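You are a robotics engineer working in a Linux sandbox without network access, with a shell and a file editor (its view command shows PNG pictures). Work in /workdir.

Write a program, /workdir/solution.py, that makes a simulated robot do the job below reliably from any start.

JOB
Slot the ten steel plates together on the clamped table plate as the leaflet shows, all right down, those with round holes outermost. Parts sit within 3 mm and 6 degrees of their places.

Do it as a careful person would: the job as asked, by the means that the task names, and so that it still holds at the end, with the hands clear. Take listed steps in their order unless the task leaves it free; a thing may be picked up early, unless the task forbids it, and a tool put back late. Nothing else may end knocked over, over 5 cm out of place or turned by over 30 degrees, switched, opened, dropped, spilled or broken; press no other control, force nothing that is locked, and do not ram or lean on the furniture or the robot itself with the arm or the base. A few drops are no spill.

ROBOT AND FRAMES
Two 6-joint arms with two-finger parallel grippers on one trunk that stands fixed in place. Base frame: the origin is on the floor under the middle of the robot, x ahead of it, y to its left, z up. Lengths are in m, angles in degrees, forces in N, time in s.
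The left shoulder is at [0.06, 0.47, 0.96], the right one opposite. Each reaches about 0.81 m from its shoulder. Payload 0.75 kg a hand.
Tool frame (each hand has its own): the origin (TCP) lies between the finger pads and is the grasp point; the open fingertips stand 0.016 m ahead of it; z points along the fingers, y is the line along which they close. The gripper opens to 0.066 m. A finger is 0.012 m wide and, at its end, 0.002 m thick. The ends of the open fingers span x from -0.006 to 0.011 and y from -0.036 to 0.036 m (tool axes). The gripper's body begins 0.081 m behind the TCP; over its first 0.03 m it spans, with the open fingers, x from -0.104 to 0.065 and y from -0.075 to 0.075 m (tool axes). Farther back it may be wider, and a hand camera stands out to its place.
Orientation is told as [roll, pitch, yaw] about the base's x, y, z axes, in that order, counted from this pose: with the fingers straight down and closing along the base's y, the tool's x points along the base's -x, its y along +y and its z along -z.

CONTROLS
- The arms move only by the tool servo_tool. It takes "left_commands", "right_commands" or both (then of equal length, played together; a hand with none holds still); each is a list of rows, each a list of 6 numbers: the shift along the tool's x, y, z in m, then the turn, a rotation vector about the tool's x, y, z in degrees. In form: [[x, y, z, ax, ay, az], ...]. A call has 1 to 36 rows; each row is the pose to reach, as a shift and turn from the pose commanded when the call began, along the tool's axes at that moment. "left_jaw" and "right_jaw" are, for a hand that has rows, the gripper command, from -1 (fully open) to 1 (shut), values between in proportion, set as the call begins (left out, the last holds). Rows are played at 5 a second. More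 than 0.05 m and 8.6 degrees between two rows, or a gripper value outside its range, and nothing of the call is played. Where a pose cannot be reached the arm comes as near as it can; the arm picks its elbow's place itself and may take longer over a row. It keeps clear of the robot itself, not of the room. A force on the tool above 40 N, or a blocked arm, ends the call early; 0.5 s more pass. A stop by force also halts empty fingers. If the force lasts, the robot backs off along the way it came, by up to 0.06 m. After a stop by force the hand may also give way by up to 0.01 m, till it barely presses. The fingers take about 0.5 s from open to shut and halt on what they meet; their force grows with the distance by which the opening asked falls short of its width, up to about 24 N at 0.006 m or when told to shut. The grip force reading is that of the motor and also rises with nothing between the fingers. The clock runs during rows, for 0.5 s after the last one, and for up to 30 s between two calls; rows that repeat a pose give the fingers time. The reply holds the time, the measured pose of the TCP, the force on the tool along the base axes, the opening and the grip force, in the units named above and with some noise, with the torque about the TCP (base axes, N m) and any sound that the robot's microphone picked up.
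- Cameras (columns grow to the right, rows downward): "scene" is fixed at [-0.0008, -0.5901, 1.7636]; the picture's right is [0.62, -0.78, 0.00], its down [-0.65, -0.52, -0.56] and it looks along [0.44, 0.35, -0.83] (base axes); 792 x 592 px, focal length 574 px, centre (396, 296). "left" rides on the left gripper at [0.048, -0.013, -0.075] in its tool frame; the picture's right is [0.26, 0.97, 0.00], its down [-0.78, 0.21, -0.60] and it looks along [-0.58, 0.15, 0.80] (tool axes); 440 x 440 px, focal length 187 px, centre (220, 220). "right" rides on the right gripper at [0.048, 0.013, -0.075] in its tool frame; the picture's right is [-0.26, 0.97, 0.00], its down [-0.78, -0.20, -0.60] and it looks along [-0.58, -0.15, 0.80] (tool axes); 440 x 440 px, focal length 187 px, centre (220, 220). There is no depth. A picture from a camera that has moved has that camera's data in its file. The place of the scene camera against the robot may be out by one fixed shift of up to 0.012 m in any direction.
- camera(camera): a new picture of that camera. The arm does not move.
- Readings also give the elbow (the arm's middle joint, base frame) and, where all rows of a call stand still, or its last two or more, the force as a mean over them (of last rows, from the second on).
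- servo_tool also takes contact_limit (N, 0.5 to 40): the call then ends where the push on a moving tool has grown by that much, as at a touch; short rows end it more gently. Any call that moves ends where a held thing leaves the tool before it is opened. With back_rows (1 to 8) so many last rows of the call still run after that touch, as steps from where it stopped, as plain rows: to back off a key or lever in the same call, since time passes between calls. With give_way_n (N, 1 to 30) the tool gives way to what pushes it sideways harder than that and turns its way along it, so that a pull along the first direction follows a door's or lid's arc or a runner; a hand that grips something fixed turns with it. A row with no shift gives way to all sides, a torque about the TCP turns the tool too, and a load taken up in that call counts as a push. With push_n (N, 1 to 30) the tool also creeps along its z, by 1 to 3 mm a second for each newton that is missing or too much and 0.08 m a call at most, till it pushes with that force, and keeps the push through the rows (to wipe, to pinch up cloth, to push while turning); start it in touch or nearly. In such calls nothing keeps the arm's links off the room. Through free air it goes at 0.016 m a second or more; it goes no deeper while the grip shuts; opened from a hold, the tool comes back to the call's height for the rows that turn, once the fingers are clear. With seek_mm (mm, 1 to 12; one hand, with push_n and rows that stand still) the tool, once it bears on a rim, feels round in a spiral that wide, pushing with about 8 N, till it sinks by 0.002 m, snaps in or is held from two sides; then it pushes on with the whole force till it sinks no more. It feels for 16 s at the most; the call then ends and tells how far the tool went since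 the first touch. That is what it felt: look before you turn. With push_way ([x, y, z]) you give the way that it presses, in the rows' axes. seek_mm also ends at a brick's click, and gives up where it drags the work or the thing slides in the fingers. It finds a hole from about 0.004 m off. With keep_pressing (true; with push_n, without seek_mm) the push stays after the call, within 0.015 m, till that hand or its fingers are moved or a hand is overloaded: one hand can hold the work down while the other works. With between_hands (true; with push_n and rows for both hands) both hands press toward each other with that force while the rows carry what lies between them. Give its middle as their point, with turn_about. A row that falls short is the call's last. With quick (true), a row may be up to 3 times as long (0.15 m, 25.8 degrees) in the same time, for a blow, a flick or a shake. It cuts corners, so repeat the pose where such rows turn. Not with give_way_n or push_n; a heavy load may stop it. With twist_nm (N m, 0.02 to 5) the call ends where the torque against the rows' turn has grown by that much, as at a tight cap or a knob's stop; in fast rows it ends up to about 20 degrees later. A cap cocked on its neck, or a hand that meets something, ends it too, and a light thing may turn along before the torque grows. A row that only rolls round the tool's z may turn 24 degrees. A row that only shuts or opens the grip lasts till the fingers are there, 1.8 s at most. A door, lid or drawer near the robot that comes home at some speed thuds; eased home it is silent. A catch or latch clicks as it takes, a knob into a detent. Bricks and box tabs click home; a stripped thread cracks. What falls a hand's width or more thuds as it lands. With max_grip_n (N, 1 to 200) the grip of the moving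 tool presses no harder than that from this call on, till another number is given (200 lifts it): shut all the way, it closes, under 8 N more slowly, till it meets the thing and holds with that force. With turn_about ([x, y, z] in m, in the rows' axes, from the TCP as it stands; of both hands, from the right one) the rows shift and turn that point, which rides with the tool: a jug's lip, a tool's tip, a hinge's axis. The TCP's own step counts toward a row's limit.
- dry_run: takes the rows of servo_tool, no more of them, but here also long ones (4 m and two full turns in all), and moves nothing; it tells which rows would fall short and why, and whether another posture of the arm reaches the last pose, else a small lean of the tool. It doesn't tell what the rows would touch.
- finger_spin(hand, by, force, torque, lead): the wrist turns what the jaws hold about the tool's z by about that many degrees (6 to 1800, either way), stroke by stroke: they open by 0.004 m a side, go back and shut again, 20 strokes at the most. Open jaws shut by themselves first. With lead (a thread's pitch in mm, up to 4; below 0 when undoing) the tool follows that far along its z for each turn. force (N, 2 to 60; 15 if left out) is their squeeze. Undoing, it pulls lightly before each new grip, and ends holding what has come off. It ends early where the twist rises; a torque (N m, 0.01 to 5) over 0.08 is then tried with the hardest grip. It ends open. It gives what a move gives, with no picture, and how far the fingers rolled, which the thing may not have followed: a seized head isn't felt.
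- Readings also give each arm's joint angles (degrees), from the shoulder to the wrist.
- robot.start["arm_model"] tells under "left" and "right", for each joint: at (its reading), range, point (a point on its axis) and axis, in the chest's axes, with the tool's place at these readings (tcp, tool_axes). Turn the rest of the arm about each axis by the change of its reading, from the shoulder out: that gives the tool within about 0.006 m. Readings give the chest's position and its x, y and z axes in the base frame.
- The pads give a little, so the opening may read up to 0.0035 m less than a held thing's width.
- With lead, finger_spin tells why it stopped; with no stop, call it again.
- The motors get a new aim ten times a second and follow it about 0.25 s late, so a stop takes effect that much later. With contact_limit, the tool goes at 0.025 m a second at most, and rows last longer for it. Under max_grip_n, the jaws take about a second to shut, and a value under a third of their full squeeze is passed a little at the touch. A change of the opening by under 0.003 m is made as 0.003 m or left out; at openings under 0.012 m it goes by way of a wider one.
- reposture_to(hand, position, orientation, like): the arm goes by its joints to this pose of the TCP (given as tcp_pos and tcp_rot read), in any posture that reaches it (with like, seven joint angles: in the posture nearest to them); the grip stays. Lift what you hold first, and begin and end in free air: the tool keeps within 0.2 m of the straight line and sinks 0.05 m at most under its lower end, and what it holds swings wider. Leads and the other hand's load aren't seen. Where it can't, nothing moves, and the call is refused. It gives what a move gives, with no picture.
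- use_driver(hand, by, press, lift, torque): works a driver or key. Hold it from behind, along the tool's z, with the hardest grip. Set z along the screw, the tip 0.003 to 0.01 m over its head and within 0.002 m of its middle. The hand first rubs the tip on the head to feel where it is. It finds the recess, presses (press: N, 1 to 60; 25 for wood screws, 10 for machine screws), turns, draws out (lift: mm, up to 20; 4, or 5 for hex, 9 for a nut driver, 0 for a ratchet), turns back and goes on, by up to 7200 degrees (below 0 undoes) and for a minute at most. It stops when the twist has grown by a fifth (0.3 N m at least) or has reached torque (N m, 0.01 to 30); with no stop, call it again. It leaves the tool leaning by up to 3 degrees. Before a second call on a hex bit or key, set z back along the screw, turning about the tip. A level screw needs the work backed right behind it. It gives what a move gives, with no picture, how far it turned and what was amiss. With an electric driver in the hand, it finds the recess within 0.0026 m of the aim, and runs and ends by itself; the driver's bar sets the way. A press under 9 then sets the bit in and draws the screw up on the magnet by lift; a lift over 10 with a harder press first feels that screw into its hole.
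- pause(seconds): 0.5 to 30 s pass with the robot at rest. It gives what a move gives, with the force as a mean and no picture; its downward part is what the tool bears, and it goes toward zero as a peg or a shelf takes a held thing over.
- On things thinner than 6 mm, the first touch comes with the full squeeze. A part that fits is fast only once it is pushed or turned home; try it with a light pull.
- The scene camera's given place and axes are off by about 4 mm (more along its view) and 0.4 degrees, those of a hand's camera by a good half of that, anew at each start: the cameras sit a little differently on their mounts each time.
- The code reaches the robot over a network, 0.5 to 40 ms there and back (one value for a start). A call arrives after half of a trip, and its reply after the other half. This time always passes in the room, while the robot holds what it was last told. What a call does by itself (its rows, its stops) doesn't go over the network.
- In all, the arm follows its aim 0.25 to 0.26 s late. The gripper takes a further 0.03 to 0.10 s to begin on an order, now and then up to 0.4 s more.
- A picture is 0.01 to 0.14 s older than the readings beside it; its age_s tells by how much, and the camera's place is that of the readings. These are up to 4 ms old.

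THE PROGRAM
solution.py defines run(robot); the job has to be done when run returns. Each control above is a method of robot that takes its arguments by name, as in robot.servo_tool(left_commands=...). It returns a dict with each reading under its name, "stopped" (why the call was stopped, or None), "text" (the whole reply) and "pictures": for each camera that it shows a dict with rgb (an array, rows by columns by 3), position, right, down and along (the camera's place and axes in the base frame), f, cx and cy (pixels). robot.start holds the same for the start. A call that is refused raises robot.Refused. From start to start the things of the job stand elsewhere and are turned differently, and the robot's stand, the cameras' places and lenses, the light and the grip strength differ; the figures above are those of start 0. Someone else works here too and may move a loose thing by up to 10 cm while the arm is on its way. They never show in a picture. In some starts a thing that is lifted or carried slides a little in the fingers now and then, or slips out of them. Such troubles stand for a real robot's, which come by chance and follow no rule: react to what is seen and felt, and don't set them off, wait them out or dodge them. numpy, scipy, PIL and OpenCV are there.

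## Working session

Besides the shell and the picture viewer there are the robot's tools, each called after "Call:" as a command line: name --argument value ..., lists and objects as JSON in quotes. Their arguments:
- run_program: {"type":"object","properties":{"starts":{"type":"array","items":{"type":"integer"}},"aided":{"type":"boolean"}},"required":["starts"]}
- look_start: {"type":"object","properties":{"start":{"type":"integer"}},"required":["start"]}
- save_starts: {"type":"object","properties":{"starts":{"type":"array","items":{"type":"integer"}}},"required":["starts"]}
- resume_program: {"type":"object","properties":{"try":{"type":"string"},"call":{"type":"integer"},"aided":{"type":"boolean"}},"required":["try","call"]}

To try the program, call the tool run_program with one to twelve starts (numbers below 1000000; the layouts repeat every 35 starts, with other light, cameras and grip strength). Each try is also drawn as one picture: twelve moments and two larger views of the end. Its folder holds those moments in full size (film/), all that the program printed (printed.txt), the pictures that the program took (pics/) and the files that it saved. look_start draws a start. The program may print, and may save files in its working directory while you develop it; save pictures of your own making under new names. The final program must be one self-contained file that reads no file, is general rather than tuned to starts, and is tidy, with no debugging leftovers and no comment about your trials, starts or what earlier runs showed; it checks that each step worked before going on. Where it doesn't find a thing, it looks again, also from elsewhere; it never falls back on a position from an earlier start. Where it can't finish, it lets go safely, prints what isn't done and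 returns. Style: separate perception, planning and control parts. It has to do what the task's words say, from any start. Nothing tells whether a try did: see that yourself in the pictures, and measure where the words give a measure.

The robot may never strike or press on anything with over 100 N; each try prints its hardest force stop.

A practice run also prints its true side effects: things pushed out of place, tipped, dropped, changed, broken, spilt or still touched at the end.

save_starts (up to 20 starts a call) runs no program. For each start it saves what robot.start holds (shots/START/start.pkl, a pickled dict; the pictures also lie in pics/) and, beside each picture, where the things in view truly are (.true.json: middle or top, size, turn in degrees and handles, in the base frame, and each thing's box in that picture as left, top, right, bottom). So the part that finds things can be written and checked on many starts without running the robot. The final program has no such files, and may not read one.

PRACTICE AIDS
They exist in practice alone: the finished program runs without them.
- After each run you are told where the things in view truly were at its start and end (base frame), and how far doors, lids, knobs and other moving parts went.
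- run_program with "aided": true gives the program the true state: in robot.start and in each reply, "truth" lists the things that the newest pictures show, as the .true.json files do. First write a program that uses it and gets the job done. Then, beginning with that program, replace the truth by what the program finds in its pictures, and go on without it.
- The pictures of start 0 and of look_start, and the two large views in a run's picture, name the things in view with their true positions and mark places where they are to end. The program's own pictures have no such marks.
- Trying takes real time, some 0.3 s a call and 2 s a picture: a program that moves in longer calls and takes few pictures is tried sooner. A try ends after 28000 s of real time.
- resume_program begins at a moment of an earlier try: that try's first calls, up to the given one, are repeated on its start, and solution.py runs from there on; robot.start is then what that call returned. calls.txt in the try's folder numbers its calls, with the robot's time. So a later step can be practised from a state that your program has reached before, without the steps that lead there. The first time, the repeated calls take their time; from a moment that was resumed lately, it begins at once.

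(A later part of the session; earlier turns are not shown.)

```bash
cd /workdir && sed -n '/NEXT/,$p' runs/076_start13/log.txt | cut -c1-260 | head -90
```

```text
NEXT [ 0.57 -0.43  0.74] -90.94112911442252 True False
=== plate [ 0.57 -0.43  0.74] to [ 0.57 -0.07  0.75] call 68
> pick_up c68
> reach_for c68
   go r [-1.1 -0.7 -0.   0.1  0.2 -0. ] q [ 4. 46. 71. -6. 62. -4.] F [-0.4, 0.0, 2.5] w 0.0659
#22 c70  r surprise [-4.3  7.1  1.1  0.6 -1.6 -1. ] sup 0.55
      plate moved [ 0.3  0.1  0.1  0.  -0.  -0.3] sup [0.64] off [   3.  -364.2   -7.9   -5.1  126.1 -124.2] ERR [-2.1 -0.1  3.7] yaw -0.6 tilt 90.9/90
   go r [ 1.8  3.5  4.8  0.2 -0.7  0.3] q [ 4. 49. 68. -7. 63. -5.] F [-13.6, 1.3, 6.4] w 0.0655
#23 c72  r surprise [-0.7 -0.  -0.4 -0.  -0.3 -0.2] sup 0.59
      plate moved [-0.1  0.1  0.3  0.  -0.  -0.1] sup [0.68] off [   3.2 -364.4   -8.    -5.2  126.1 -124.2] ERR [-1.9 -0.3  3.6] yaw -0.6 tilt 90.9/90
   go r [-0.4  3.5  6.9  0.  -0.4  0.4] q [ 4. 51. 68. -7. 62. -4.] F [-13.0, 0.3, 14.0] w 0.0659
> close_on c73
#24 c75 GLANCE [-0.  -1.6  0.2  0.1  0.  -0.2] sup 0.22
> carry c75
   go r [ 1.6 -1.1  2.1 -0.  -0.2  0.1] q [ 4. 48. 67. -7. 65. -5.] F [1.4, 0.0, -6.6] w 0.05
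   go r [ 1.9  1.6  1.7 -0.  -0.4  0.1] q [ 5. 43. 65. -7. 72. -6.] F [-1.9, -0.1, -7.8] w 0.05
   go r [ 1.1  0.7  3.  -0.1 -0.5  0.2] q [ 4. 42. 66. -7. 72. -6.] F [16.4, 1.9, -4.4] w 0.05
   go r [-0.8 -1.6 -1.9  0.   0.2  0.2] q [33. 29. 59. -6. 93. 22.] F [-12.5, -9.1, -7.7] w 0.05
> offer c79
#25 c80 GLANCE [-1.6  2.3 -0.4 -0.1  2.5  0.4] sup 0.66
> turn_over c80
   go r [ 0.3 -0.2 -1.9 -0.   0.3 -0.1] q [34. 30. 58. -6. 94. 23.] F [-12.5, -8.2, -8.2] w 0.05
   go r [-1.6  0.2 -1.4 -0.  -0.   0.2] q [ 30.  48.  64.  94.  65. 154.] F [-12.8, -7.5, -1.4] w 0.0496
   go r [ 0.4  0.   1.6  0.4 -0.4 -0.3] q [ 30.  55.  64.  98.  66. 145.] F [-4.6, -1.3, 0.7] w 0.0496
#26 c87  l surprise [-0.8  1.4 -1.3 -0.2  0.3  0.3] sup 0.63
      plate moved [27.8 -5.7 21.1 -1.1 -1.  -0.6] sup [0.33] off [-41.7  69.2 162.9  -0.7  -1.4  -0.9] ERR [-7.3  8.5  2.9] yaw -1.9 tilt 1.5/1
PRINT Once more, since the plate is not seen in the right hand
> offer c87
#27 c89 GLANCE [  5.3  24.4   0.3  -2.6   2.3 -59.6] sup 0.03
> turn_over c89
   go r [ 0.1  1.9  1.5  0.1 -0.6  0.2] q [  8.  29. 103.  87.  85. 132.] F [9.7, 2.3, -6.6] w 0.0496
PRINT Once more, since a place is out of the right arm's reach
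> offer c93
#28 c94 GLANCE [ -4.6   3.7  -0.2   0.4  -0.5 -14.7] sup 0.14
> turn_over c94
   go r [ 90.6  56.5  47.   -9.8   0.8 -23.7] q [  11.   46.   73.  104.   93. -175.] F [10.9, 3.5, -7.5] w 0.0496
PRINT Looking again, since a place is out of the right arm's reach
> take_stock c98
> put_back c98
> lay_back c98
> turn_over c98
   go r [213.1  38.8   4.2  -2.2   1.   -3.9] q [  12.   70.   41.  124.   81. -175.] F [15.2, 3.8, -9.7] w 0.0496
   go r [ 59.2 292.7 150.4  67.6  15.4  72.2] q [ 13.  71.  31. 105.  79. -56.] F [-16.9, -3.7, 0.7] w 0.0496
   go r [ 18.9 311.9 163.8  69.7  16.9  71.3] q [ 16.  63.  54. 109.  80. -70.] F [17.8, 5.0, -8.7] w 0.0496
   go r [ 44.7 248.4  61.5  38.8   7.9  43.9] q [  14.   56.   81.  119.   55. -115.] F [-1.9, 7.4, 6.3] w 0.0496
> let_go c109
> withdraw c110
   go r [-33.6 107.3 196.7  39.    6.7  39.6] q [ 21.  71.  22. 115.  80. -50.] F [-16.4, -6.8, 1.1] w 0.0633
> retreat c111
> retreat c111
#29 c116  l surprise [ 0.1 -0.  -0.4  0.  -0.2 -0.3] sup 0.63 r surprise [ 0.5 -0.4  0.2 -0.1  0.2  0. ] sup 0.37
   FAULT [ 0.57 -0.07  0.75] [ 0.  0. 16.  0.  0.  0.]
> find_plates c116
#30 c120  l surprise [-0.4  0.1 -0.1  0.1 -0.   0.2] sup 0.65
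#31 c122  l surprise [-1.7 -2.   0.5  0.2 -0.3  0.1] sup 0.62
#32 c124  l surprise [-0.2  0.6 -0.7  0.1  0.1  0.1] sup 0.61
#33 c126  l surprise [ 0.2 -0.  -0.1 -0.  -0.1  0. ] sup 0.61
#34 c129  r surprise [-0.6 -0.8 -0.7  0.2  0.1  0. ] sup 0.64
#35 c131  r surprise [ 1.1 -0.6  1.6 -0.3  0.1  0.1] sup 0.36
#36 c133  r surprise [ 0.   0.4  0.8 -0.   0.2 -0. ] sup 0.32
SURVEY False table [-9.2  1.3 -2.1  0.   0.   0.1]
    0.27 False  [501.6 310.1 748.6] yaw -90.0 holes 0.02 [0.54 0.59 0.58 0.54 0.   0.   0.  ]
    0.27 True  [553.5 310.3 748.6] yaw 90.0 holes 0.74 [0.58 0.68 0.64 0.59 0.   0.   0.  ]
    0.27 True  [605.6 310.3 748.5] yaw 90.0 holes 0.73 [0.61 0.66 0.64 0.62 0.   0.   0.  ]
    0.27 False  [657.8 310.4 747.9] yaw 90.0 holes 0.07 [0.45 0.41 0.43 0.47 0.   0.   0.  ]
    0.17 True  [ 578.2 -367.6  750.8] yaw -0.4 holes 0.63 [0.   0.   0.   0.   0.54 0.6  0.43]
    0.17 False  [ 578.3 -230.4  751.8] yaw -0.1 holes 0.06 [0.   0.   0.   0.   0.64 0.37 0.42]
    0.17 True  [ 581.3 -280.1  755.1] yaw 0.1 holes 0.35 [0.   0.   0.   0.   0.42 0.33 0.39]
    0.17 False  [ 532.4 -191.1  751.1] yaw -0.1 holes 0.01 [0.   0.   0.   0.   0.43 0.2  0.46]
    0.17 False  [ 578.2 -325.3  754.4] yaw 0.0 holes 0.10 [0.   0.   0.   0.   0.4  0.27 0.33]
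    0.17 False  [ 570.  -470.   751.8] yaw -0.5 holes 0.16 [0.   0.   0.   0.   0.27 0.81 0.18]
SURVEY False table [-9.2  1.3 -2.1  0.   0.   0.1]
    0.27 True  [553.5 310.2 748.6] yaw 90.0 holes 0.76 [0.58 0.68 0.63 0.6  0.   0.   0.  ]
    0.27 True  [605.7 310.3 748.2] yaw 90.0 holes 0.74 [0.62 0.66 0.64 0.62 0.   0.   0.  ]
    0.27 False  [501.6 310.2 748.7] yaw -90.0 holes 0.02 [0.55 0.58 0.58 0.54 0.   0.   0.  ]
    0.27 False  [657.8 310.4 747.9] yaw 90.1 holes 0.06 [0.44 0.42 0.43 0.48 0.   0.   0.  ]
    0.17 True  [ 578.1 -367.7  750.9] yaw -0.3 holes 0.63 [0.   0.   0.   0.   0.54 0.59 0.45]
    0.17 False  [ 578.2 -230.4  751.7] yaw -0.1 holes 0.06 [0.   0.   0.   0.   0.65 0.37 0.41]
    0.17 True  [ 581.3 -280.   755. ] yaw 0.1 holes 0.35 [0.   0.   0.   0.   0.42 0.32 0.38]
    0.17 False  [ 520.3 -191.2  751. ] yaw -0.1 holes 0.00 [0.   0.   0.   0.   0.44 0.2  0.48]
    0.17 False  [ 578.1 -325.4  754.4] yaw 0.0 holes 0.10 [0.   0.   0.   0.   0.4  0.28 0.33]
    0.17 False  [ 569.4 -470.   752.1] yaw -0.5 holes 0.16 [0.   0.   0.   0.   0.26 0.81 0.21]
#37 c136  l surprise [ 0.6  1.8  1.1  0.3 -0.9  0.3] sup 0.61
#38 c138  l surprise [ 0.1  0.6 -2.7  0.3  0.5  0. ] sup 0.56
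#39 c140  l surprise [ 0.7 -0.2 -0.3  0.4 -0.   0.1] sup 0.60
#40 c143  r surprise [-2.1  5.7 -0.8  0.1  0.   0.5] sup 0.38
#41 c145  r surprise [ 2.4  0.   3.4 -0.6 -0.5  0.5] sup 0.41
#42 c147  r surprise [ 0.3  1.4 -1.3 -0.1  0.   0.1] sup 0.42
SURVEY False table [-9.2  1.3 -2.1  0.   0.   0.1]
    0.27 True  [553.6 310.3 748.5] yaw 90.0 holes 0.77 [0.58 0.68 0.63 0.6  0.   0.   0.   0.67 0.61 0.62 0.   0.   0.  ]
```

```bash
cd /workdir && python3 mont.py v/a.png 3 1.3 runs/076_start7/f022_right.jpg runs/076_start7/f023_right.jpg runs/076_start7/f019_right.jpg runs/076_start13/f025_right.jpg runs/076_start13/f026_left.jpg runs/076_start13/f027_right.jpg; sed -n 260,420p src/d_sight.py
```

```text
            found.append((evidence(self.views, plate, self.parts) - 2 * bool(found), guess, plate.local))
        _, plate.expected, plate.local = max(found, key=lambda entry: entry[0])

    def glance(self, arm, plate, covariance, guesses=None):
        """Find a held plate from its own hand's camera alone."""
        self.update_hands()
        self.views = [self.hand_view(arm)]
        self.locate(plate, covariance, guesses)

    def look(self, arms, plate=None, covariance=None, guesses=None, steady=False):
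        """Place these hands' cameras against the parts at rest, and find one plate. Returns how well it shows."""
        self.update_hands()
        resting = [part for part in self.parts if steady or part is not plate]
        views = {arm: self.hand_view(arm) for arm in arms}
        arms = [arm for arm in arms if self.register(views[arm], self.hands[arm], resting)]
        self.views, free = [views[arm] for arm in arms], [self.hands[arm] for arm in arms]
        if not arms:
            return 0
        for other in self.unbraced:
            if other is not plate and support(self.views, [other], self.parts) < SEEN:
                self.examine(other)
        if plate:
            self.locate(plate, covariance, guesses)
        fit = Fit(self.views, self.parts, free + [plate] * bool(plate), self.parts)
        fit.refine((2, 1.5, 1.5))
        for k, arm in enumerate(arms):
            doubt = max(CLEARLY_SEEN - support([self.views[k]], self.parts, self.parts), 0) * 10
            own = fit.covariance[6 * k:6 * k + 6, 6 * k:6 * k + 6]
            arm.error.add(arm.reading, arm.load, free[k].local, own + spread(2 * doubt, 0.7 * doubt))
        return min(support([view], [plate] if plate else resting, self.parts) for view in self.views)

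    def examine(self, plate):
        """Find in the last pictures whether a slotted plate sits well, leans (long) or stands proud (short)."""
        def score(state):
            plate.local = plate.seat @ state
            return evidence(self.views, plate, self.parts)

        if plate.length == LONG:
            faults = [turn('x', way * lean) for way in (-1, 1) for lean in np.arange(6.5, 13, 1.5)]
        else:
            faults = [shift(z=height) @ turn('y', slant) for height in np.arange(0.002, 0.0201, 0.002)
                      for slant in np.array([-1, -0.5, 0, 0.5, 1]) * height / 0.075 / DEG]
            faults = [fault for fault in faults if apply(fault, [(-0.085, 0, 0), (0.085, 0, 0)])[:, 2].max() > 0.003]
        states, top = [np.eye(4)] + faults, (0, 0, HEIGHT)
        so_far = min(states, key=lambda state: np.linalg.norm(apply(plate.seat @ state, top) - apply(plate.world, top)))
        best = max(states, key=score)
        score(best if score(best) > score(so_far) + 3 else so_far)

    def hanging_place(self, station):
        """Where along the long plates the last pictures speak most for a short one that hangs as at this station."""
        plates = [Plate(station @ shift(y=y), SHORT) for y in np.arange(-LONG / 2, LONG / 2, 0.002)]
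        return max(plates, key=lambda plate: evidence(self.views, plate, self.slotted + [plate])).world

    def finds_in(self, plate, seat):
        """Whether the last pictures show a plate in this seat."""
        plate.local = plate.seat = seat
        self.examine(plate)
        usual = support(self.views, [self.table] + self.slotted, self.parts)
        return support(self.views, [plate], self.parts) > max(0.8 * usual, SEEN)


class Survey:
    """Finds the loose plates anew, from several pictures of the hands' cameras.

    The places where plates were last seen are tried as well, and so are those where an upset one may have got to.
    """
    COUNTS = {LONG: len(LONG_SEATS), SHORT: len(SHORT_SEATS)}

    def __init__(self, sight, upset):
        self.sight, self.upset = sight, upset
        self.hints = [plate for plate in sight.loose + upset if plate.likely]
        self.views, self.guesses = [], []
        sight.plates = list(sight.slotted)

    def add_view(self, arm):
        sight = self.sight
        if not sight.look([arm]):
            return
        view, hand = sight.views[0], Frame(sight.hands[arm].local)
        hand.expected, hand.covariance = sight.hands[arm].expected, sight.hands[arm].covariance
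        view.frame = Frame(sight.cameras[arm].local, hand)
        self.views.append(view)
        levels = [plate.world[2, 3] for plate in sight.loose
                  if plate.likely and not plate.fallen and not sight.over_table(plate.world)]
        candidates = plate_candidates(view, np.median(levels or sight.table.world[2, 3] - TAB_DEPTH))
        for plate in candidates + [Plate(hint.world, hint.length) for hint in self.hints]:
            if not any(map(plate.overlaps, sight.slotted)) and not any(map(plate.matches, sight.loose)):
                plate.expect(plate.local, spread((7, 3, 3), (0.7, 0.3, 1.0)))
                Fit([view], [plate], [plate], self.solids(plate)).search()
                self.guesses.append(plate)
        view.maps.clear()
        self.update()

    def add_askew(self, upset):
        """Try whether an upset plate has dropped back where it stood, but leans or rides on something."""
        self.seek(Plate(upset.world, upset.length, upset.holed), spread(4, (3, 2, 2)))
        self.update()

    def add_fallen(self):
        """Try whether an upset plate has toppled: onto what it stood on, onto the others' tops or off to the bench."""
        bench = THICK / 2 - TABLE_OVER_BENCH
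        landings = [(TAB_DEPTH, 0, 0), (HEIGHT, 0, 0), (bench, 0.04, 0), (bench, -0.1, 0)]
        landings += [(TAB_DEPTH, 0.025, skew) for skew in (-18, -9, 9, 18)]
        places = best_distinct([(0, upset) for upset in self.upset], Plate.matches, len(self.upset))
        for upset, (level, slide, skew), way in product(places, landings, (-90, 90)):
            place = upset.upright @ turn('z', skew)
            place[2, 3] = self.sight.table.world[2, 3] + level
            plate = Plate(place @ turn('x', way) @ shift(z=slide), upset.length, upset.holed)
            self.seek(plate, spread((10, 6, 18), (5, 4, 1.5)))
        self.update()

    def seek(self, plate, covariance):
        """Add a guess, once it is fitted to the three pictures that show most of it."""
        plate.expect(plate.local, about(MIDDLE, covariance))
        views = sorted(self.views, key=lambda view: len(Outline(view, plate, self.solids(plate))))[-3:]
        Fit(views, [plate], [plate], self.solids(plate)).search()
        self.guesses.append(plate)
        for view in set(self.views) - set(views):
            view.maps.clear()

    def update(self):
        sight = self.sight
        for _ in range(2):
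            self.choose()
            Fit(self.views, sight.parts, [view.frame.parent for view in self.views] + sight.loose, sight.parts).refine()

    def solids(self, plate):
        return [plate] + [other for other in self.sight.plates if not plate.overlaps(other)]

    def refit(self, plate):
        """Fit a guess to all pictures; it may be off by a slot, or stand askew. Returns its evidence and support."""
        def score(place):
            plate.local = place
            return evidence(self.views, plate, self.solids(plate))

        def seen(place):
            plate.local = place
            return support(self.views, [plate], self.solids(plate))

        def fitted(place, degrees):
            plate.expect(place, about((0, 0, HEIGHT), spread(5, degrees)))
            Fit(self.views, [plate], [plate], self.solids(plate)).refine((3, 2, 1.5))
            return plate.local

        def in_step(place):
            return max((place @ shift(count * PITCH) for count in (0, -1, 1)), key=score)

        guess = plate.local
        if plate.fallen:
            return score(fitted(in_step(guess), 2)), seen(plate.local)
        yaw = np.arctan2(guess[1, 0], guess[0, 0]) / DEG
        upright = pose(apply(guess, (0, 0, HEIGHT))) @ turn('z', yaw) @ shift(z=-HEIGHT)
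        best = fitted(in_step(upright), (0.7, 0.2, 1))
        if any(map(plate.overlaps, self.upset)) and (0.25 < seen(best) < 0.55 or seen(guess) > CLEARLY_SEEN):
            leans = [best @ shift(z=HEIGHT) @ turn('x', lean) @ shift(z=-HEIGHT) for lean in (-9, -5, 5, 9)]
            askew = fitted(max([guess] + leans, key=score), (3, 2, 2))
            if seen(askew) > max(seen(best) + 0.08, SEEN + 0.04):
                best = askew
        return score(best), seen(best)

    def choose(self):
```

View /workdir/v/a.png

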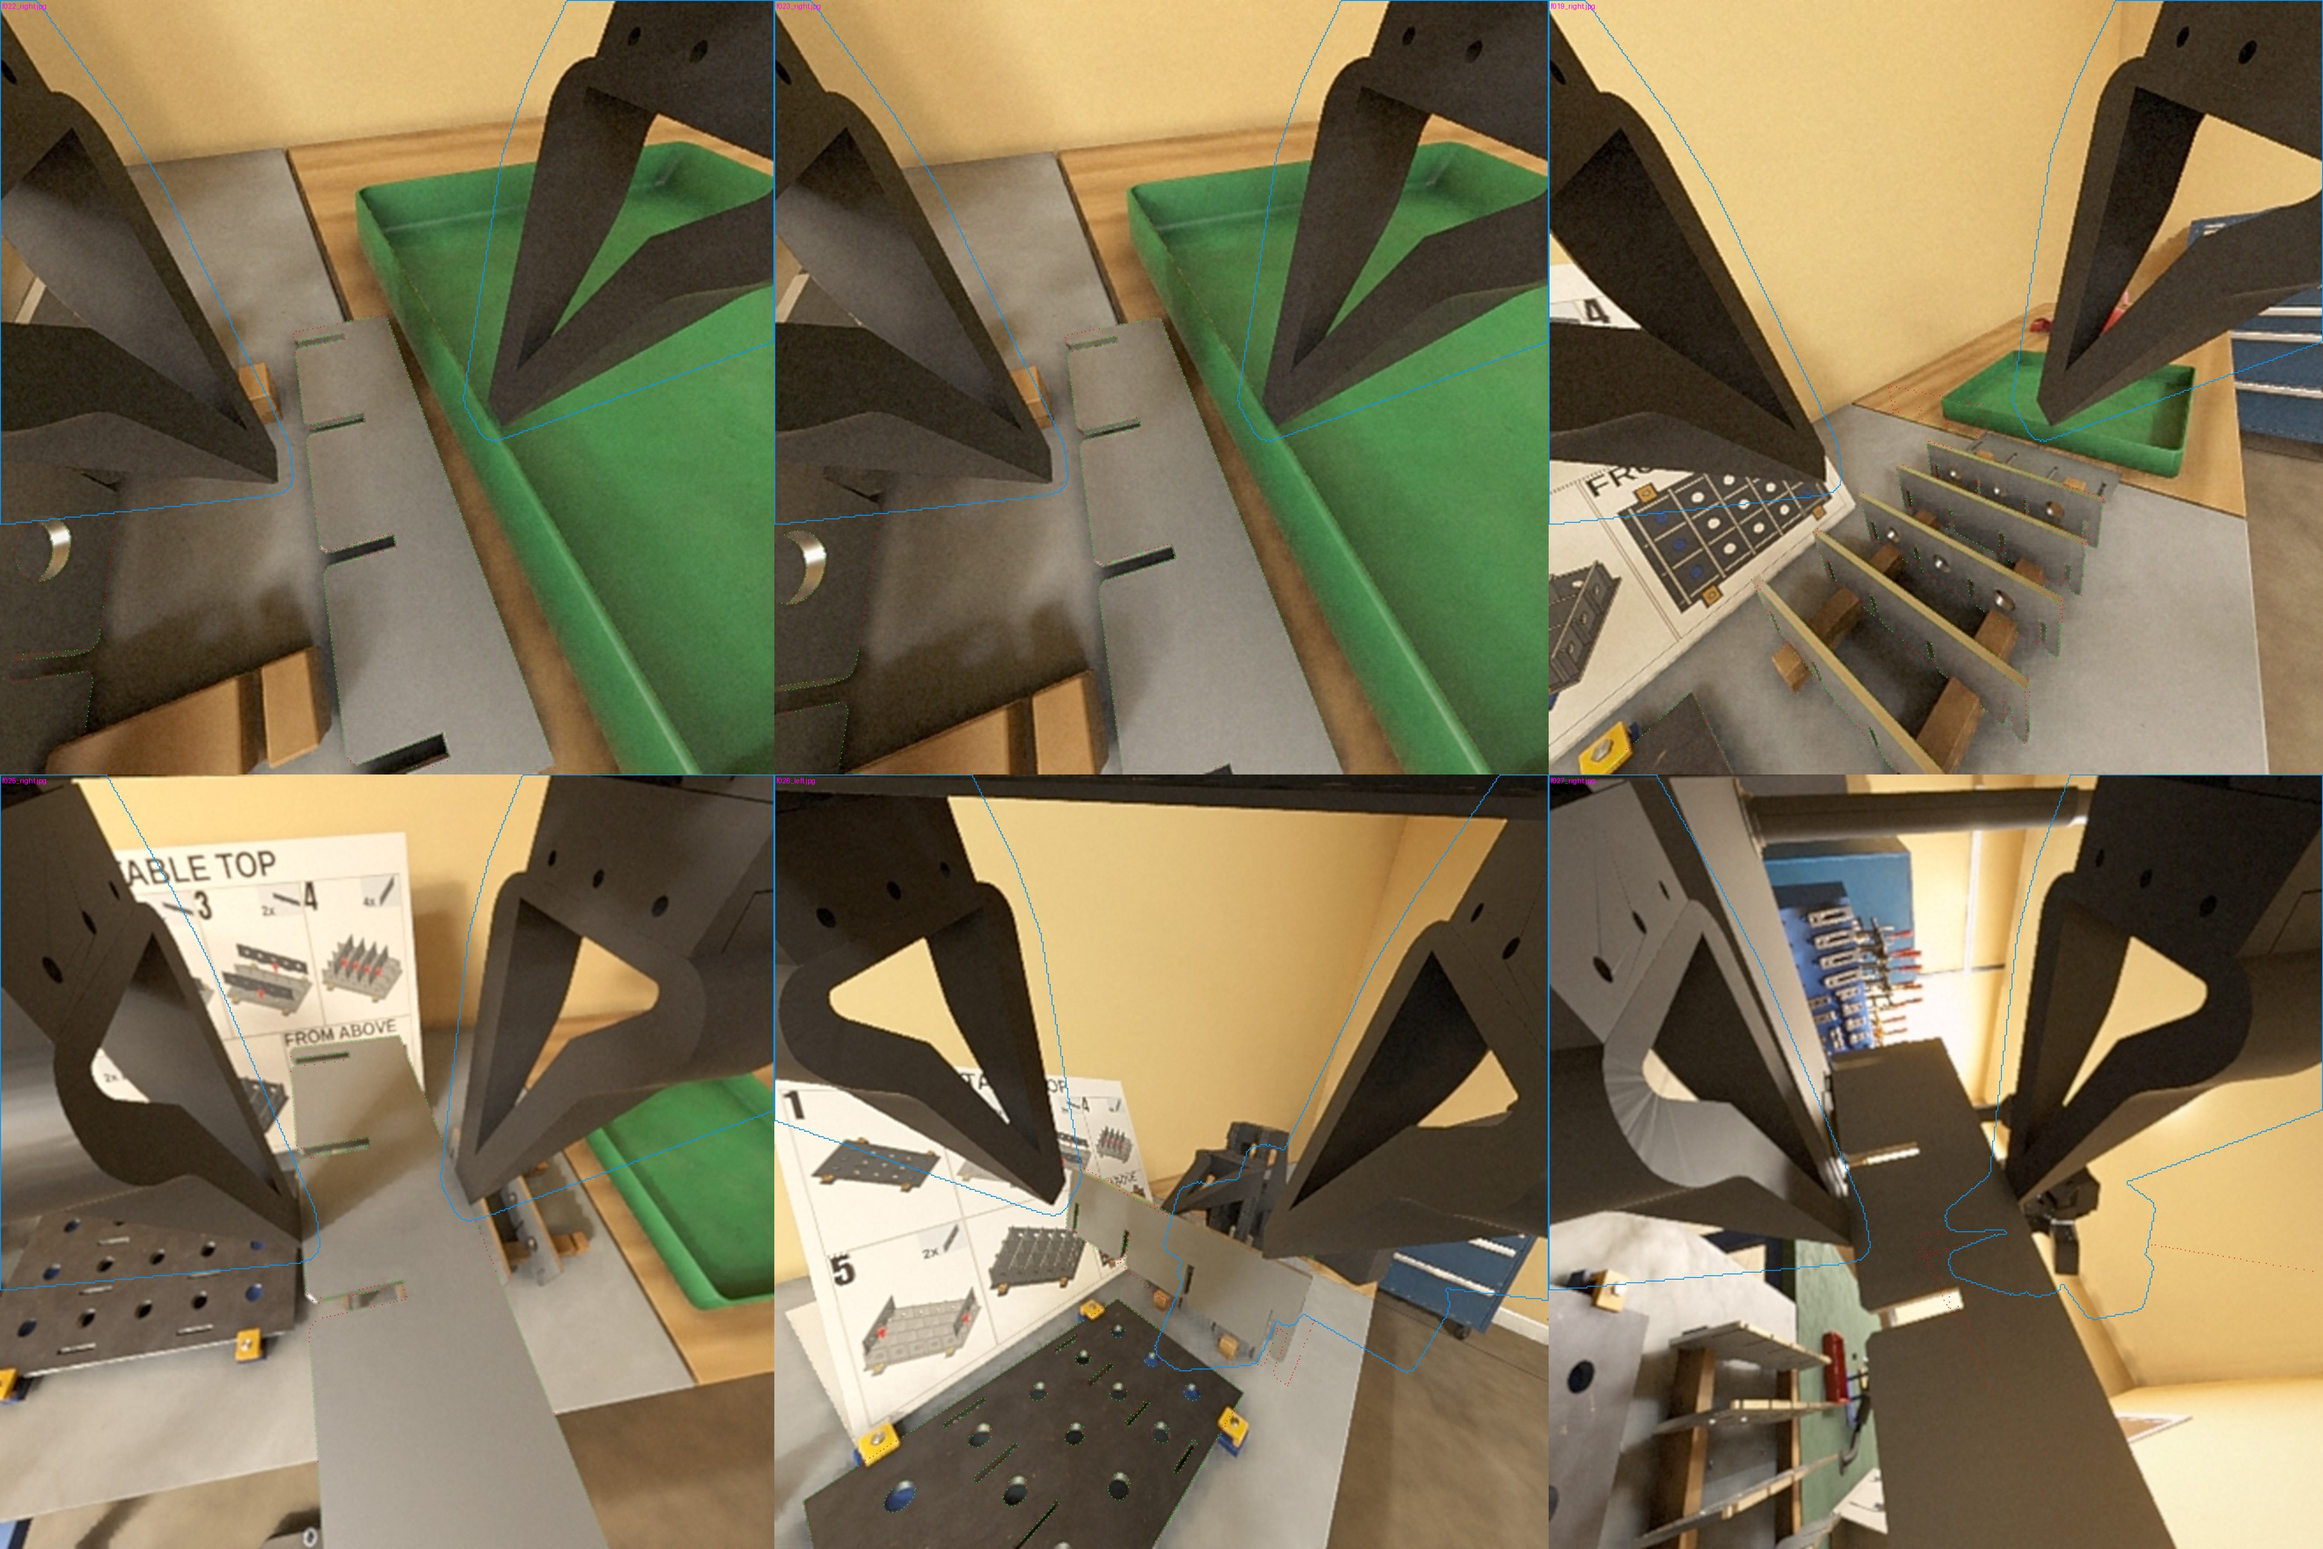

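```bash
cd /workdir && cat ed.py; sed -n 125,330p src/c_arm.py; grep -n "FINGER\b\|FINGER =" src/*.py | head
```

```text
def sub(path, *pairs):
    s = open(path).read()
    for a, b in pairs:
        assert s.count(a) == 1, (path, s.count(a), a)
        s = s.replace(a, b)
    open(path, 'w').write(s)

def cut(path,a,b,new=''):
    s=open(path).read(); i=s.index(a); j=s.index(b,i); open(path,'w').write(s[:i]+new+s[j:])
class Arm:
    """Loads are lists of (force on the tool in room axes, where it acts in tool axes)."""
    STIFFNESS = np.array([60.0, 188.0, 270.0, 55.0, 60.0, 20.0])
    FRICTION = np.array([0.13, 0.10, 0.12, 0.08, 0.17, 0.15]) * DEG
    RUBBING = np.array([1.0, 1.0, 0.8, 0.6, 0.65, 1.0])
    LEARNING = np.array([0.35, 0.35, 0.1, 0.2, 0.1, 0.2])
    SHOULDER_MARGIN, MOST_LAG = 2.5 * DEG, 3.78 * DEG

    def __init__(self, robot, hand):
        start = robot.start
        self.robot, self.hand, self.reply = robot, hand, start
        self.side = 1 if hand == 'left' else -1
        chest = pose(start['chest position'], np.array(start['chest axes']).T)
        self.kinematics = Kinematics(start['arm_model'][hand], chest)
        self.error = ReadingError()
        self.command, self.gripping = self.reading, False
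        self.loads = []
        self.lag_bias = np.zeros((2, 6))

    @property
    def reading(self):
        return tool_pose(self.reply, self.hand)

    @property
    def width(self):
        return self.reply[self.hand + '_width']

    @property
    def angles(self):
        return self.kinematics.solve(self.reading, np.radians(self.reply[self.hand + '_joint angles'])[JOINTS])[0]

    @property
    def load(self):
        return -sum(force[2] for force, _ in self.loads)

    def believed(self):
        """The tool's true pose as far as it is known, and the covariance of that in tool axes."""
        error, covariance = self.error.at(self.reading, self.load)
        tool = self.error.applied(self.reading, error)
        axes = np.kron(np.eye(2), tool[:3, :3])
        return tool, axes.T @ covariance @ axes

    @property
    def tool(self):
        return self.believed()[0]

    def reading_for(self, tool):
        return self.error.applied(tool, -self.error.at(tool, self.load)[0])

    def bends(self, tool):
        return self.kinematics.bends(self.reading_for(tool)) + self.kinematics.zeros

    def reaches(self, tool, bend=BENT):
        """Whether the arm reaches a pose with its elbow bent by at least so many degrees."""
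        shoulder, elbow = self.bends(tool)
        return shoulder <= self.kinematics.limits[1, 1] - self.SHOULDER_MARGIN and elbow >= bend * DEG

    def wrist_room(self, tool, roll=180):
        """Degrees to spare before the wrist nears its limits or its stretched-out posture, or the forearm this roll."""
        wrist, limits = self.kinematics.posture(self.reading_for(tool))[3:] / DEG, self.kinematics.limits[3:] / DEG
        room = np.minimum(wrist - limits[:, 0], limits[:, 1] - wrist) - (8, 8, 3)
        return min(*room, wrist[1] - 13, roll - abs(wrist[0]))

    def at_ease(self, tool, bend=BENT):
        return self.reaches(tool, bend) and self.wrist_room(tool) > 0

    def lags(self, angles, loads):
        """How far each joint stays from its command while it turns forward (row 0) and backward (row 1)."""
        tool, jacobian, points = self.kinematics.forward(angles)
        wrist = -np.cross(jacobian[3:].T, points[4] - points)[:, 2]
        own = (wrist * (0, 6.1, 3.0, 0, 0, 0) - jacobian[2] * (0, 3.5, 2.6, 1.6, 1.1, 0)) / self.STIFFNESS
        wrench = sum((np.r_[force, np.cross(tool[:3, :3] @ point, force)] for force, point in loads), np.zeros(6))
        sag = own + wrench @ jacobian / self.STIFFNESS
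        friction = self.RUBBING * (self.FRICTION + 0.36 * np.abs(own) + 0.31 * np.abs(sag))
        return np.array([sag - friction, sag + friction]) + self.lag_bias

    def call(self, control, command, **arguments):
        try:
            self.reply = control(**arguments)
        except self.robot.Refused as refusal:
            raise Trouble('a move of the %s arm was refused: %s' % (self.hand, refusal))
        self.command = command
        if self.reply['stopped']:
            self.command = self.kinematics.forward(self.angles - self.lags(self.angles, self.loads).mean(0))[0]
            raise Trouble('the %s arm was stopped: %s' % (self.hand, self.reply['stopped']))

    def send(self, commands, jaw=None, gripping=False, **options):
        """Play commanded poses; steps too long for one row are split."""
        poses = [self.command]
        for command in commands:
            start = poses[-1]
            step = difference(start, command)
            count = int(np.ceil(max(np.linalg.norm(step[:3]) / 0.045, np.linalg.norm(step[3:]) / (7.5 * DEG), 1)))
            poses += [between(start, command, (k + 1) / count) for k in range(count)]
        if jaw is not None:
            self.gripping, options[self.hand + '_jaw'] = gripping, float(np.clip(1 - 2 * jaw / OPEN, -1, 1))
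        for first in range(1, len(poses), 36):
            self.play(poses[first:first + 36], **options)

    def play(self, poses, **options):
        """One call. A plate that comes loose from the open fingers ends it early, but is no reason to stop."""
        rows = [(difference(self.command, p) / np.array([1, 1, 1, DEG, DEG, DEG])).tolist() for p in poses]
        try:
            self.call(self.robot.servo_tool, poses[-1], **{self.hand + '_commands': rows}, **options)
        except Trouble as trouble:
            loosened = re.search(r'row (\d+).*left the tool', str(trouble))
            if self.gripping or not loosened:
                raise
            self.send(poses[int(loosened[1]) - 1:])

    def track(self, path, loads, resting, **options):
        """Run along joint waypoints, one to a row, with each joint's lag taken up in advance."""
        previous = self.angles
        forward, backward = self.lags(previous, self.loads)
        lag = previous - self.kinematics.solve(self.command, previous)[0]
        state = np.clip((lag - forward) / np.maximum(backward - forward, 0.05 * DEG), -0.5, 1.5)
        way, commands = np.zeros(6), []
        for row, angles in enumerate(path[:1] + path):
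            moving = np.abs(angles - previous) > 0.04 * DEG
            way = np.where(moving, np.sign(angles - previous), way)
            previous = np.where(moving & (row > 0), angles, previous)
            state = np.where(way == 0, state, way < 0)
            for joint in resting:
                state[joint] = np.clip(state[joint if ELBOW in resting else ELBOW], 0.25, 0.8)
            share = min(row / min(len(path), 4), 1)
            forward, backward = (1 - share) * self.lags(angles, self.loads) + share * self.lags(angles, loads)
            lag = forward + state * np.maximum(backward - forward, 0.05 * DEG)
            commands.append(self.kinematics.forward(previous - lag)[0])
        self.loads = loads
        self.send(commands + commands[-1:] * 2, **options)
        return way

    def joint_path(self, tools, speed, resting):
        """Joint waypoints through true tool poses at a speed in m/s, along straight lines unless joints rest."""
        here, path = self.reading, [self.angles]
        for goal in map(self.reading_for, tools):
            step = difference(here, goal)
            count = int(np.ceil(max(np.linalg.norm(step[:3]), 0.2 * np.linalg.norm(step[3:]), 1e-6) / (0.2 * speed)))
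            for share in [1] if resting else np.arange(1, count + 1) / count:
                angles, miss = self.kinematics.solve(between(here, goal, share), path[-1], resting)
                if miss > 0.004:
                    raise Trouble('the %s arm does not reach that far' % self.hand)
                path += list(np.linspace(path[-1], angles, 1 + (count if resting else 1))[1:])
            here = goal
        return path[1:]

    def move(self, *tools, speed=0.08, loads=None, free=True, resting=(), **options):
        """Move through true tool poses. In free air, what is left over improves the model of the lags."""
        path = self.joint_path(tools, speed, resting)
        if loads is not None:
            path += path[-1:] * (4 - len(path))
        way = self.track(path, self.loads if loads is None else loads, resting, **options)
        if free:
            left_over = np.clip(self.angles - path[-1], -0.5 * DEG, 0.5 * DEG)
            self.lag_bias += self.LEARNING * left_over * np.array([way > 0, way < 0])

    def nudge(self, tool):
        """Add what is missing to the command, the shoulder left at rest, so that friction gives way in the end."""
        angles = self.angles
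        goal = self.kinematics.solve(self.reading_for(tool), angles, [SHOULDER])[0]
        step = np.clip(goal - angles, -0.4 * DEG, 0.4 * DEG)
        self.send([self.kinematics.forward(self.kinematics.solve(self.command, angles)[0] + step)[0]] * 2)

    def can_raise(self, loads):
        """Whether the shoulder's motor is strong enough to raise these loads from here."""
        return (self.lags(self.angles, loads) - self.lag_bias)[1, SHOULDER] < self.MOST_LAG

    def swing(self, tool):
        """Go to a pose in free air by the joints."""
        goal = self.reading_for(tool)
        like = np.insert(np.degrees(self.kinematics.posture(goal)), 2, 0)
        orientation = Rotation.from_matrix((goal @ FINGERS_DOWN)[:3, :3]).as_euler('xyz', degrees=True)
        self.call(self.robot.reposture_to, goal, hand=self.hand, position=goal[:3, 3].tolist(),
                  orientation=orientation.tolist(), like=like.tolist())

    def wheel(self, tool):
        """Tip the fingers from down to level, or back, by the joints. The hand rolls so that its x stays level."""
        start, goal = self.angles, self.kinematics.posture(self.reading_for(tool))
        path = np.linspace(start, goal, 32)
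        downward = path if tool[2, 2] < self.reading[2, 2] else path[::-1]
        for before, angles in zip(downward, downward[1:]):
            angles[ROLL] = before[ROLL]
            along, across = self.kinematics.forward(angles)[0][2, :2]
            angles[ROLL] += self.side * along * across / (along ** 2 + across ** 2 + 0.1)
        path[:, ROLL] = np.clip(path[:, ROLL], *0.97 * self.kinematics.limits[ROLL])
        self.track([*np.linspace(start, path[0], 18), *path, *np.linspace(path[-1], goal, 18)], self.loads, ())

    def set_jaw(self, width, **options):
        self.send([self.command] * 5, jaw=width, **options)
src/a_head.py:189:FINGER = np.vstack([box(x, d, (z,)) for z, x, d in (
src/a_head.py:201:    return [(FINGER + (0, width / 2, 0)) * (1, side, 1) for side in (-1, 1)]
src/e_plan.py:20:FINGER_SKIN = skin(FINGER, 0.003)
```

```bash
cd /workdir && sed -n '/^class Fit/,$p' src/b_track.py; cat off.py | head -40; sed -n 75,125p src/c_arm.py
```

```text
class Fit:
    """Moves the free frames until the parts' edges lie on the edges in the views."""
    PIXEL_ERROR = 1.5

    def __init__(self, views, parts, free, solids):
        self.views, self.parts, self.free, self.solids = views, parts, free, solids
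        self.covariance = None

    def outlines(self, spacing=2.5):
        found = [Outline(view, part, self.solids, spacing) for view in self.views for part in self.parts]
        return [outline for outline in found if len(outline)]

    def state(self):
        return [frame.local for frame in self.free]

    def restore(self, state):
        for frame, local in zip(self.free, state):
            frame.local = local

    def move(self, step):
        for frame, d in zip(self.free, step.reshape(-1, 6)):
            frame.local = frame.local @ change(d)

    def prior(self):
        """The free frames' offsets from what was expected, and the weight of that expectation."""
        weight = np.zeros((6 * len(self.free),) * 2)
        for k, frame in enumerate(self.free):
            weight[6 * k:6 * k + 6, 6 * k:6 * k + 6] = np.linalg.inv(frame.covariance)
        return np.concatenate([difference(frame.expected, frame.local) for frame in self.free]), weight

    def refine(self, reaches=(4, 3, 2, 2, 1.5, 1.5)):
        outlines = []
        for count, reach in enumerate(reaches):
            if count % 3 == 0:
                outlines = self.outlines()
            offset, prior = self.prior()
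            rows, distances, weights = [np.zeros((0, len(offset)))], [[]], [[]]
            for outline in outlines:
                _, pixels, normals = outline.drawn()
                distance, weight = outline.view.find_edges(pixels, normals, reach)
                rows.append(np.einsum('ni,nij->nj', normals, outline.motion(self.free)))
                distances.append(distance)
                weights.append(weight / self.PIXEL_ERROR ** 2)
            rows, distances, weights = np.vstack(rows), np.concatenate(distances), np.concatenate(weights)
            step = np.zeros(len(offset))
            for _ in range(4):
                robust = weights / (1 + ((distances - rows @ step) / (0.45 * reach)) ** 2) ** 2
                normal = rows.T @ (rows * robust[:, None]) + prior
                step = np.linalg.solve(normal, rows.T @ (robust * distances) - prior @ offset)
            self.move(step)
            self.covariance = np.linalg.inv(normal)

    def score(self, sizes):
        """How well the views show the parts; no view counts for more than the given number of samples."""
        offset, prior = self.prior()
        outlines = self.outlines()
        seen = [np.concatenate([[]] + [o.support() - 0.25 for o in outlines if o.view is view]) for view in self.views]
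        shown = sum(s.sum() * min(size / max(len(s), 1), 1) for s, size in zip(seen, sizes))
        return shown - 1.5 * offset @ prior @ offset

    def search(self, tries=3):
        """Look for the poses all over their expected spread, then refine the best few."""
        start, rng = self.state(), np.random.default_rng(0)
        outlines = self.outlines()
        sizes = [sum(len(o) for o in outlines if o.view is view) + 20 for view in self.views]
        outlines = self.outlines(6.0)
        candidates = [np.zeros(6 * len(self.free))]
        if outlines:
            candidates += self.coarse_steps(outlines, rng, tries)
        results = []
        for step in candidates:
            self.restore(start)
            self.move(step)
            self.refine((3, 2, 2, 1.5))
            results.append((self.score(sizes), len(results), self.state()))
        self.restore(max(results)[2])
        self.refine((2, 1.5, 1.5))

    def coarse_steps(self, outlines, rng, count):
        offset, prior = self.prior()
        root = np.linalg.cholesky(np.linalg.inv(prior))
        drawn = []
        for outline in outlines:
            _, pixels, normals = outline.drawn()
            bins = np.round(np.arctan2(normals[:, 1], normals[:, 0]) * View.BINS / np.pi).astype(int) % View.BINS
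            drawn.append((outline.view, pixels.astype(np.float32), bins, outline.motion(self.free)))
        moves = np.vstack([motion.reshape(-1, len(offset)) for *_, motion in drawn])
        seen = moves.T @ moves * 2 / len(moves)

        def scores(steps, blur):
            total = -0.25 * np.einsum('ki,ij,kj->k', steps + offset, prior, steps + offset)
            for view, pixels, bins, motion in drawn:
                moved = (steps @ motion.reshape(-1, len(offset)).T).astype(np.float32).reshape(len(steps), -1, 2)
                cells = np.clip(moved + pixels + 0.5, 0, view.size - 1).astype(np.int32)
                total += view.edge_maps(blur)[bins, cells[..., 1], cells[..., 0]].sum(1) / View.FULL
            return total

        def distinct(steps, values, apart, limit):
            steps, chosen = steps[np.argsort(-values)], []
            while len(steps) and len(chosen) < limit:
                chosen.append(steps[0])
                gaps = steps - steps[0]
                steps = steps[np.einsum('ki,ij,kj->k', gaps, seen, gaps) > apart ** 2]
            return np.array(chosen)

        steps = rng.standard_normal((2500, len(offset))) @ root.T * 1.2 - offset
        for blur, keep in ((8, 60), (6, 50), (4, 40), (4, 30), (2, 20), (2, 12)):
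            best = distinct(steps, scores(steps, blur), 0.5 * blur, keep)
            scatter = np.linalg.cholesky(np.linalg.inv(prior + seen * 6 / blur ** 2))
            steps = np.repeat(best, 900 // keep, axis=0)
            steps = np.vstack([best, steps + rng.standard_normal(steps.shape) @ scatter.T * 0.8])
        return list(distinct(steps, scores(steps, 2), 2.0, count))

import pickle,sys
src=''.join(open('src/%s.py'%n).read() for n in 'a_head b_track c_arm d_sight e_plan f_job g_main'.split())
exec(src)
np.set_printoptions(suppress=True,linewidth=200,precision=2)
class Fake:
    def __init__(s,n): s.start=pickle.load(open('shots/%d/start.pkl'%n,'rb'))
exec(open('dbg.py').read())
TRUE=[((x,0.31,0.748),90,LONG,h) for x,h in zip((0.502,0.554,0.606,0.658),(0,1,1,0))]+[((0.58,-0.185-0.046*k,0.748),0,SHORT,int(k in (2,4))) for k in range(6)]
class Replay:
    def __init__(s,d): s.start,s.calls=pickle.load(open(d+'/replay.pkl','rb')); s.k=0
    def camera(s,camera):
        p=dict(s.calls[s.k][2]['pictures'][camera]); p['rgb']=cv2.imdecode(p['rgb'],1); return dict(pictures={camera:p})
            step = np.linalg.solve(jacobian.T @ jacobian + 2e-5 * np.eye(6), jacobian.T @ error)
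            angles += step * min(1, 0.5 / np.abs(step).max())
            angles[2] = max(angles[2], 16 * DEG)
        return angles, np.linalg.norm(error)


class ReadingError:
    """Learns from pictures how far the tool truly is from where it is read (a Gaussian process)."""

    def __init__(self):
        self.places, self.errors, self.noises = [], [], []

    @staticmethod
    def place(reading, load):
        return np.r_[reading[:3, 3] / 0.25, reading[:3, :3].ravel() / 1.3, load / 6]

    @staticmethod
    def kernel(a, b):
        gap = np.linalg.norm(a[:, None] - b, axis=2)
        return (np.kron(np.ones_like(gap), spread(11, 2.2)) + np.kron(np.exp(-gap ** 2 / 2), spread(3, 1.2))
                + np.kron(np.exp(-gap / 0.4), spread(1.2, 0.4)))

    def add(self, reading, load, true, covariance):
        axes = np.kron(np.eye(2), true[:3, :3])
        self.places.append(self.place(reading, load))
        self.errors.append(np.r_[true[:3, 3] - reading[:3, 3],
                                 Rotation.from_matrix(true[:3, :3] @ reading[:3, :3].T).as_rotvec()])
        self.noises.append(axes @ covariance @ axes.T)

    def at(self, reading, load):
        """The error (room axes) expected at a reading, and its covariance."""
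        here = self.place(reading, load)[None]
        own = self.kernel(here, here)
        if not self.places:
            return np.zeros(6), own
        places = np.array(self.places)
        ages = np.arange(len(places))[::-1]
        near = np.argsort(np.linalg.norm(places - here, axis=1) + 0.002 * ages)[:14]
        known = self.kernel(places[near], places[near])
        for k, index in enumerate(near):
            known[6 * k:6 * k + 6, 6 * k:6 * k + 6] += self.noises[index] + spread(0.6, 0.25) * min(ages[index], 2)
        cross = self.kernel(here, places[near])
        gain = np.linalg.solve(known, cross.T).T
        return gain @ np.array(self.errors)[near].ravel(), own - gain @ cross.T

    @staticmethod
    def applied(reading, error):
        return pose(reading[:3, 3] + error[:3], Rotation.from_rotvec(error[3:]).as_matrix() @ reading[:3, :3])


class Arm:
```

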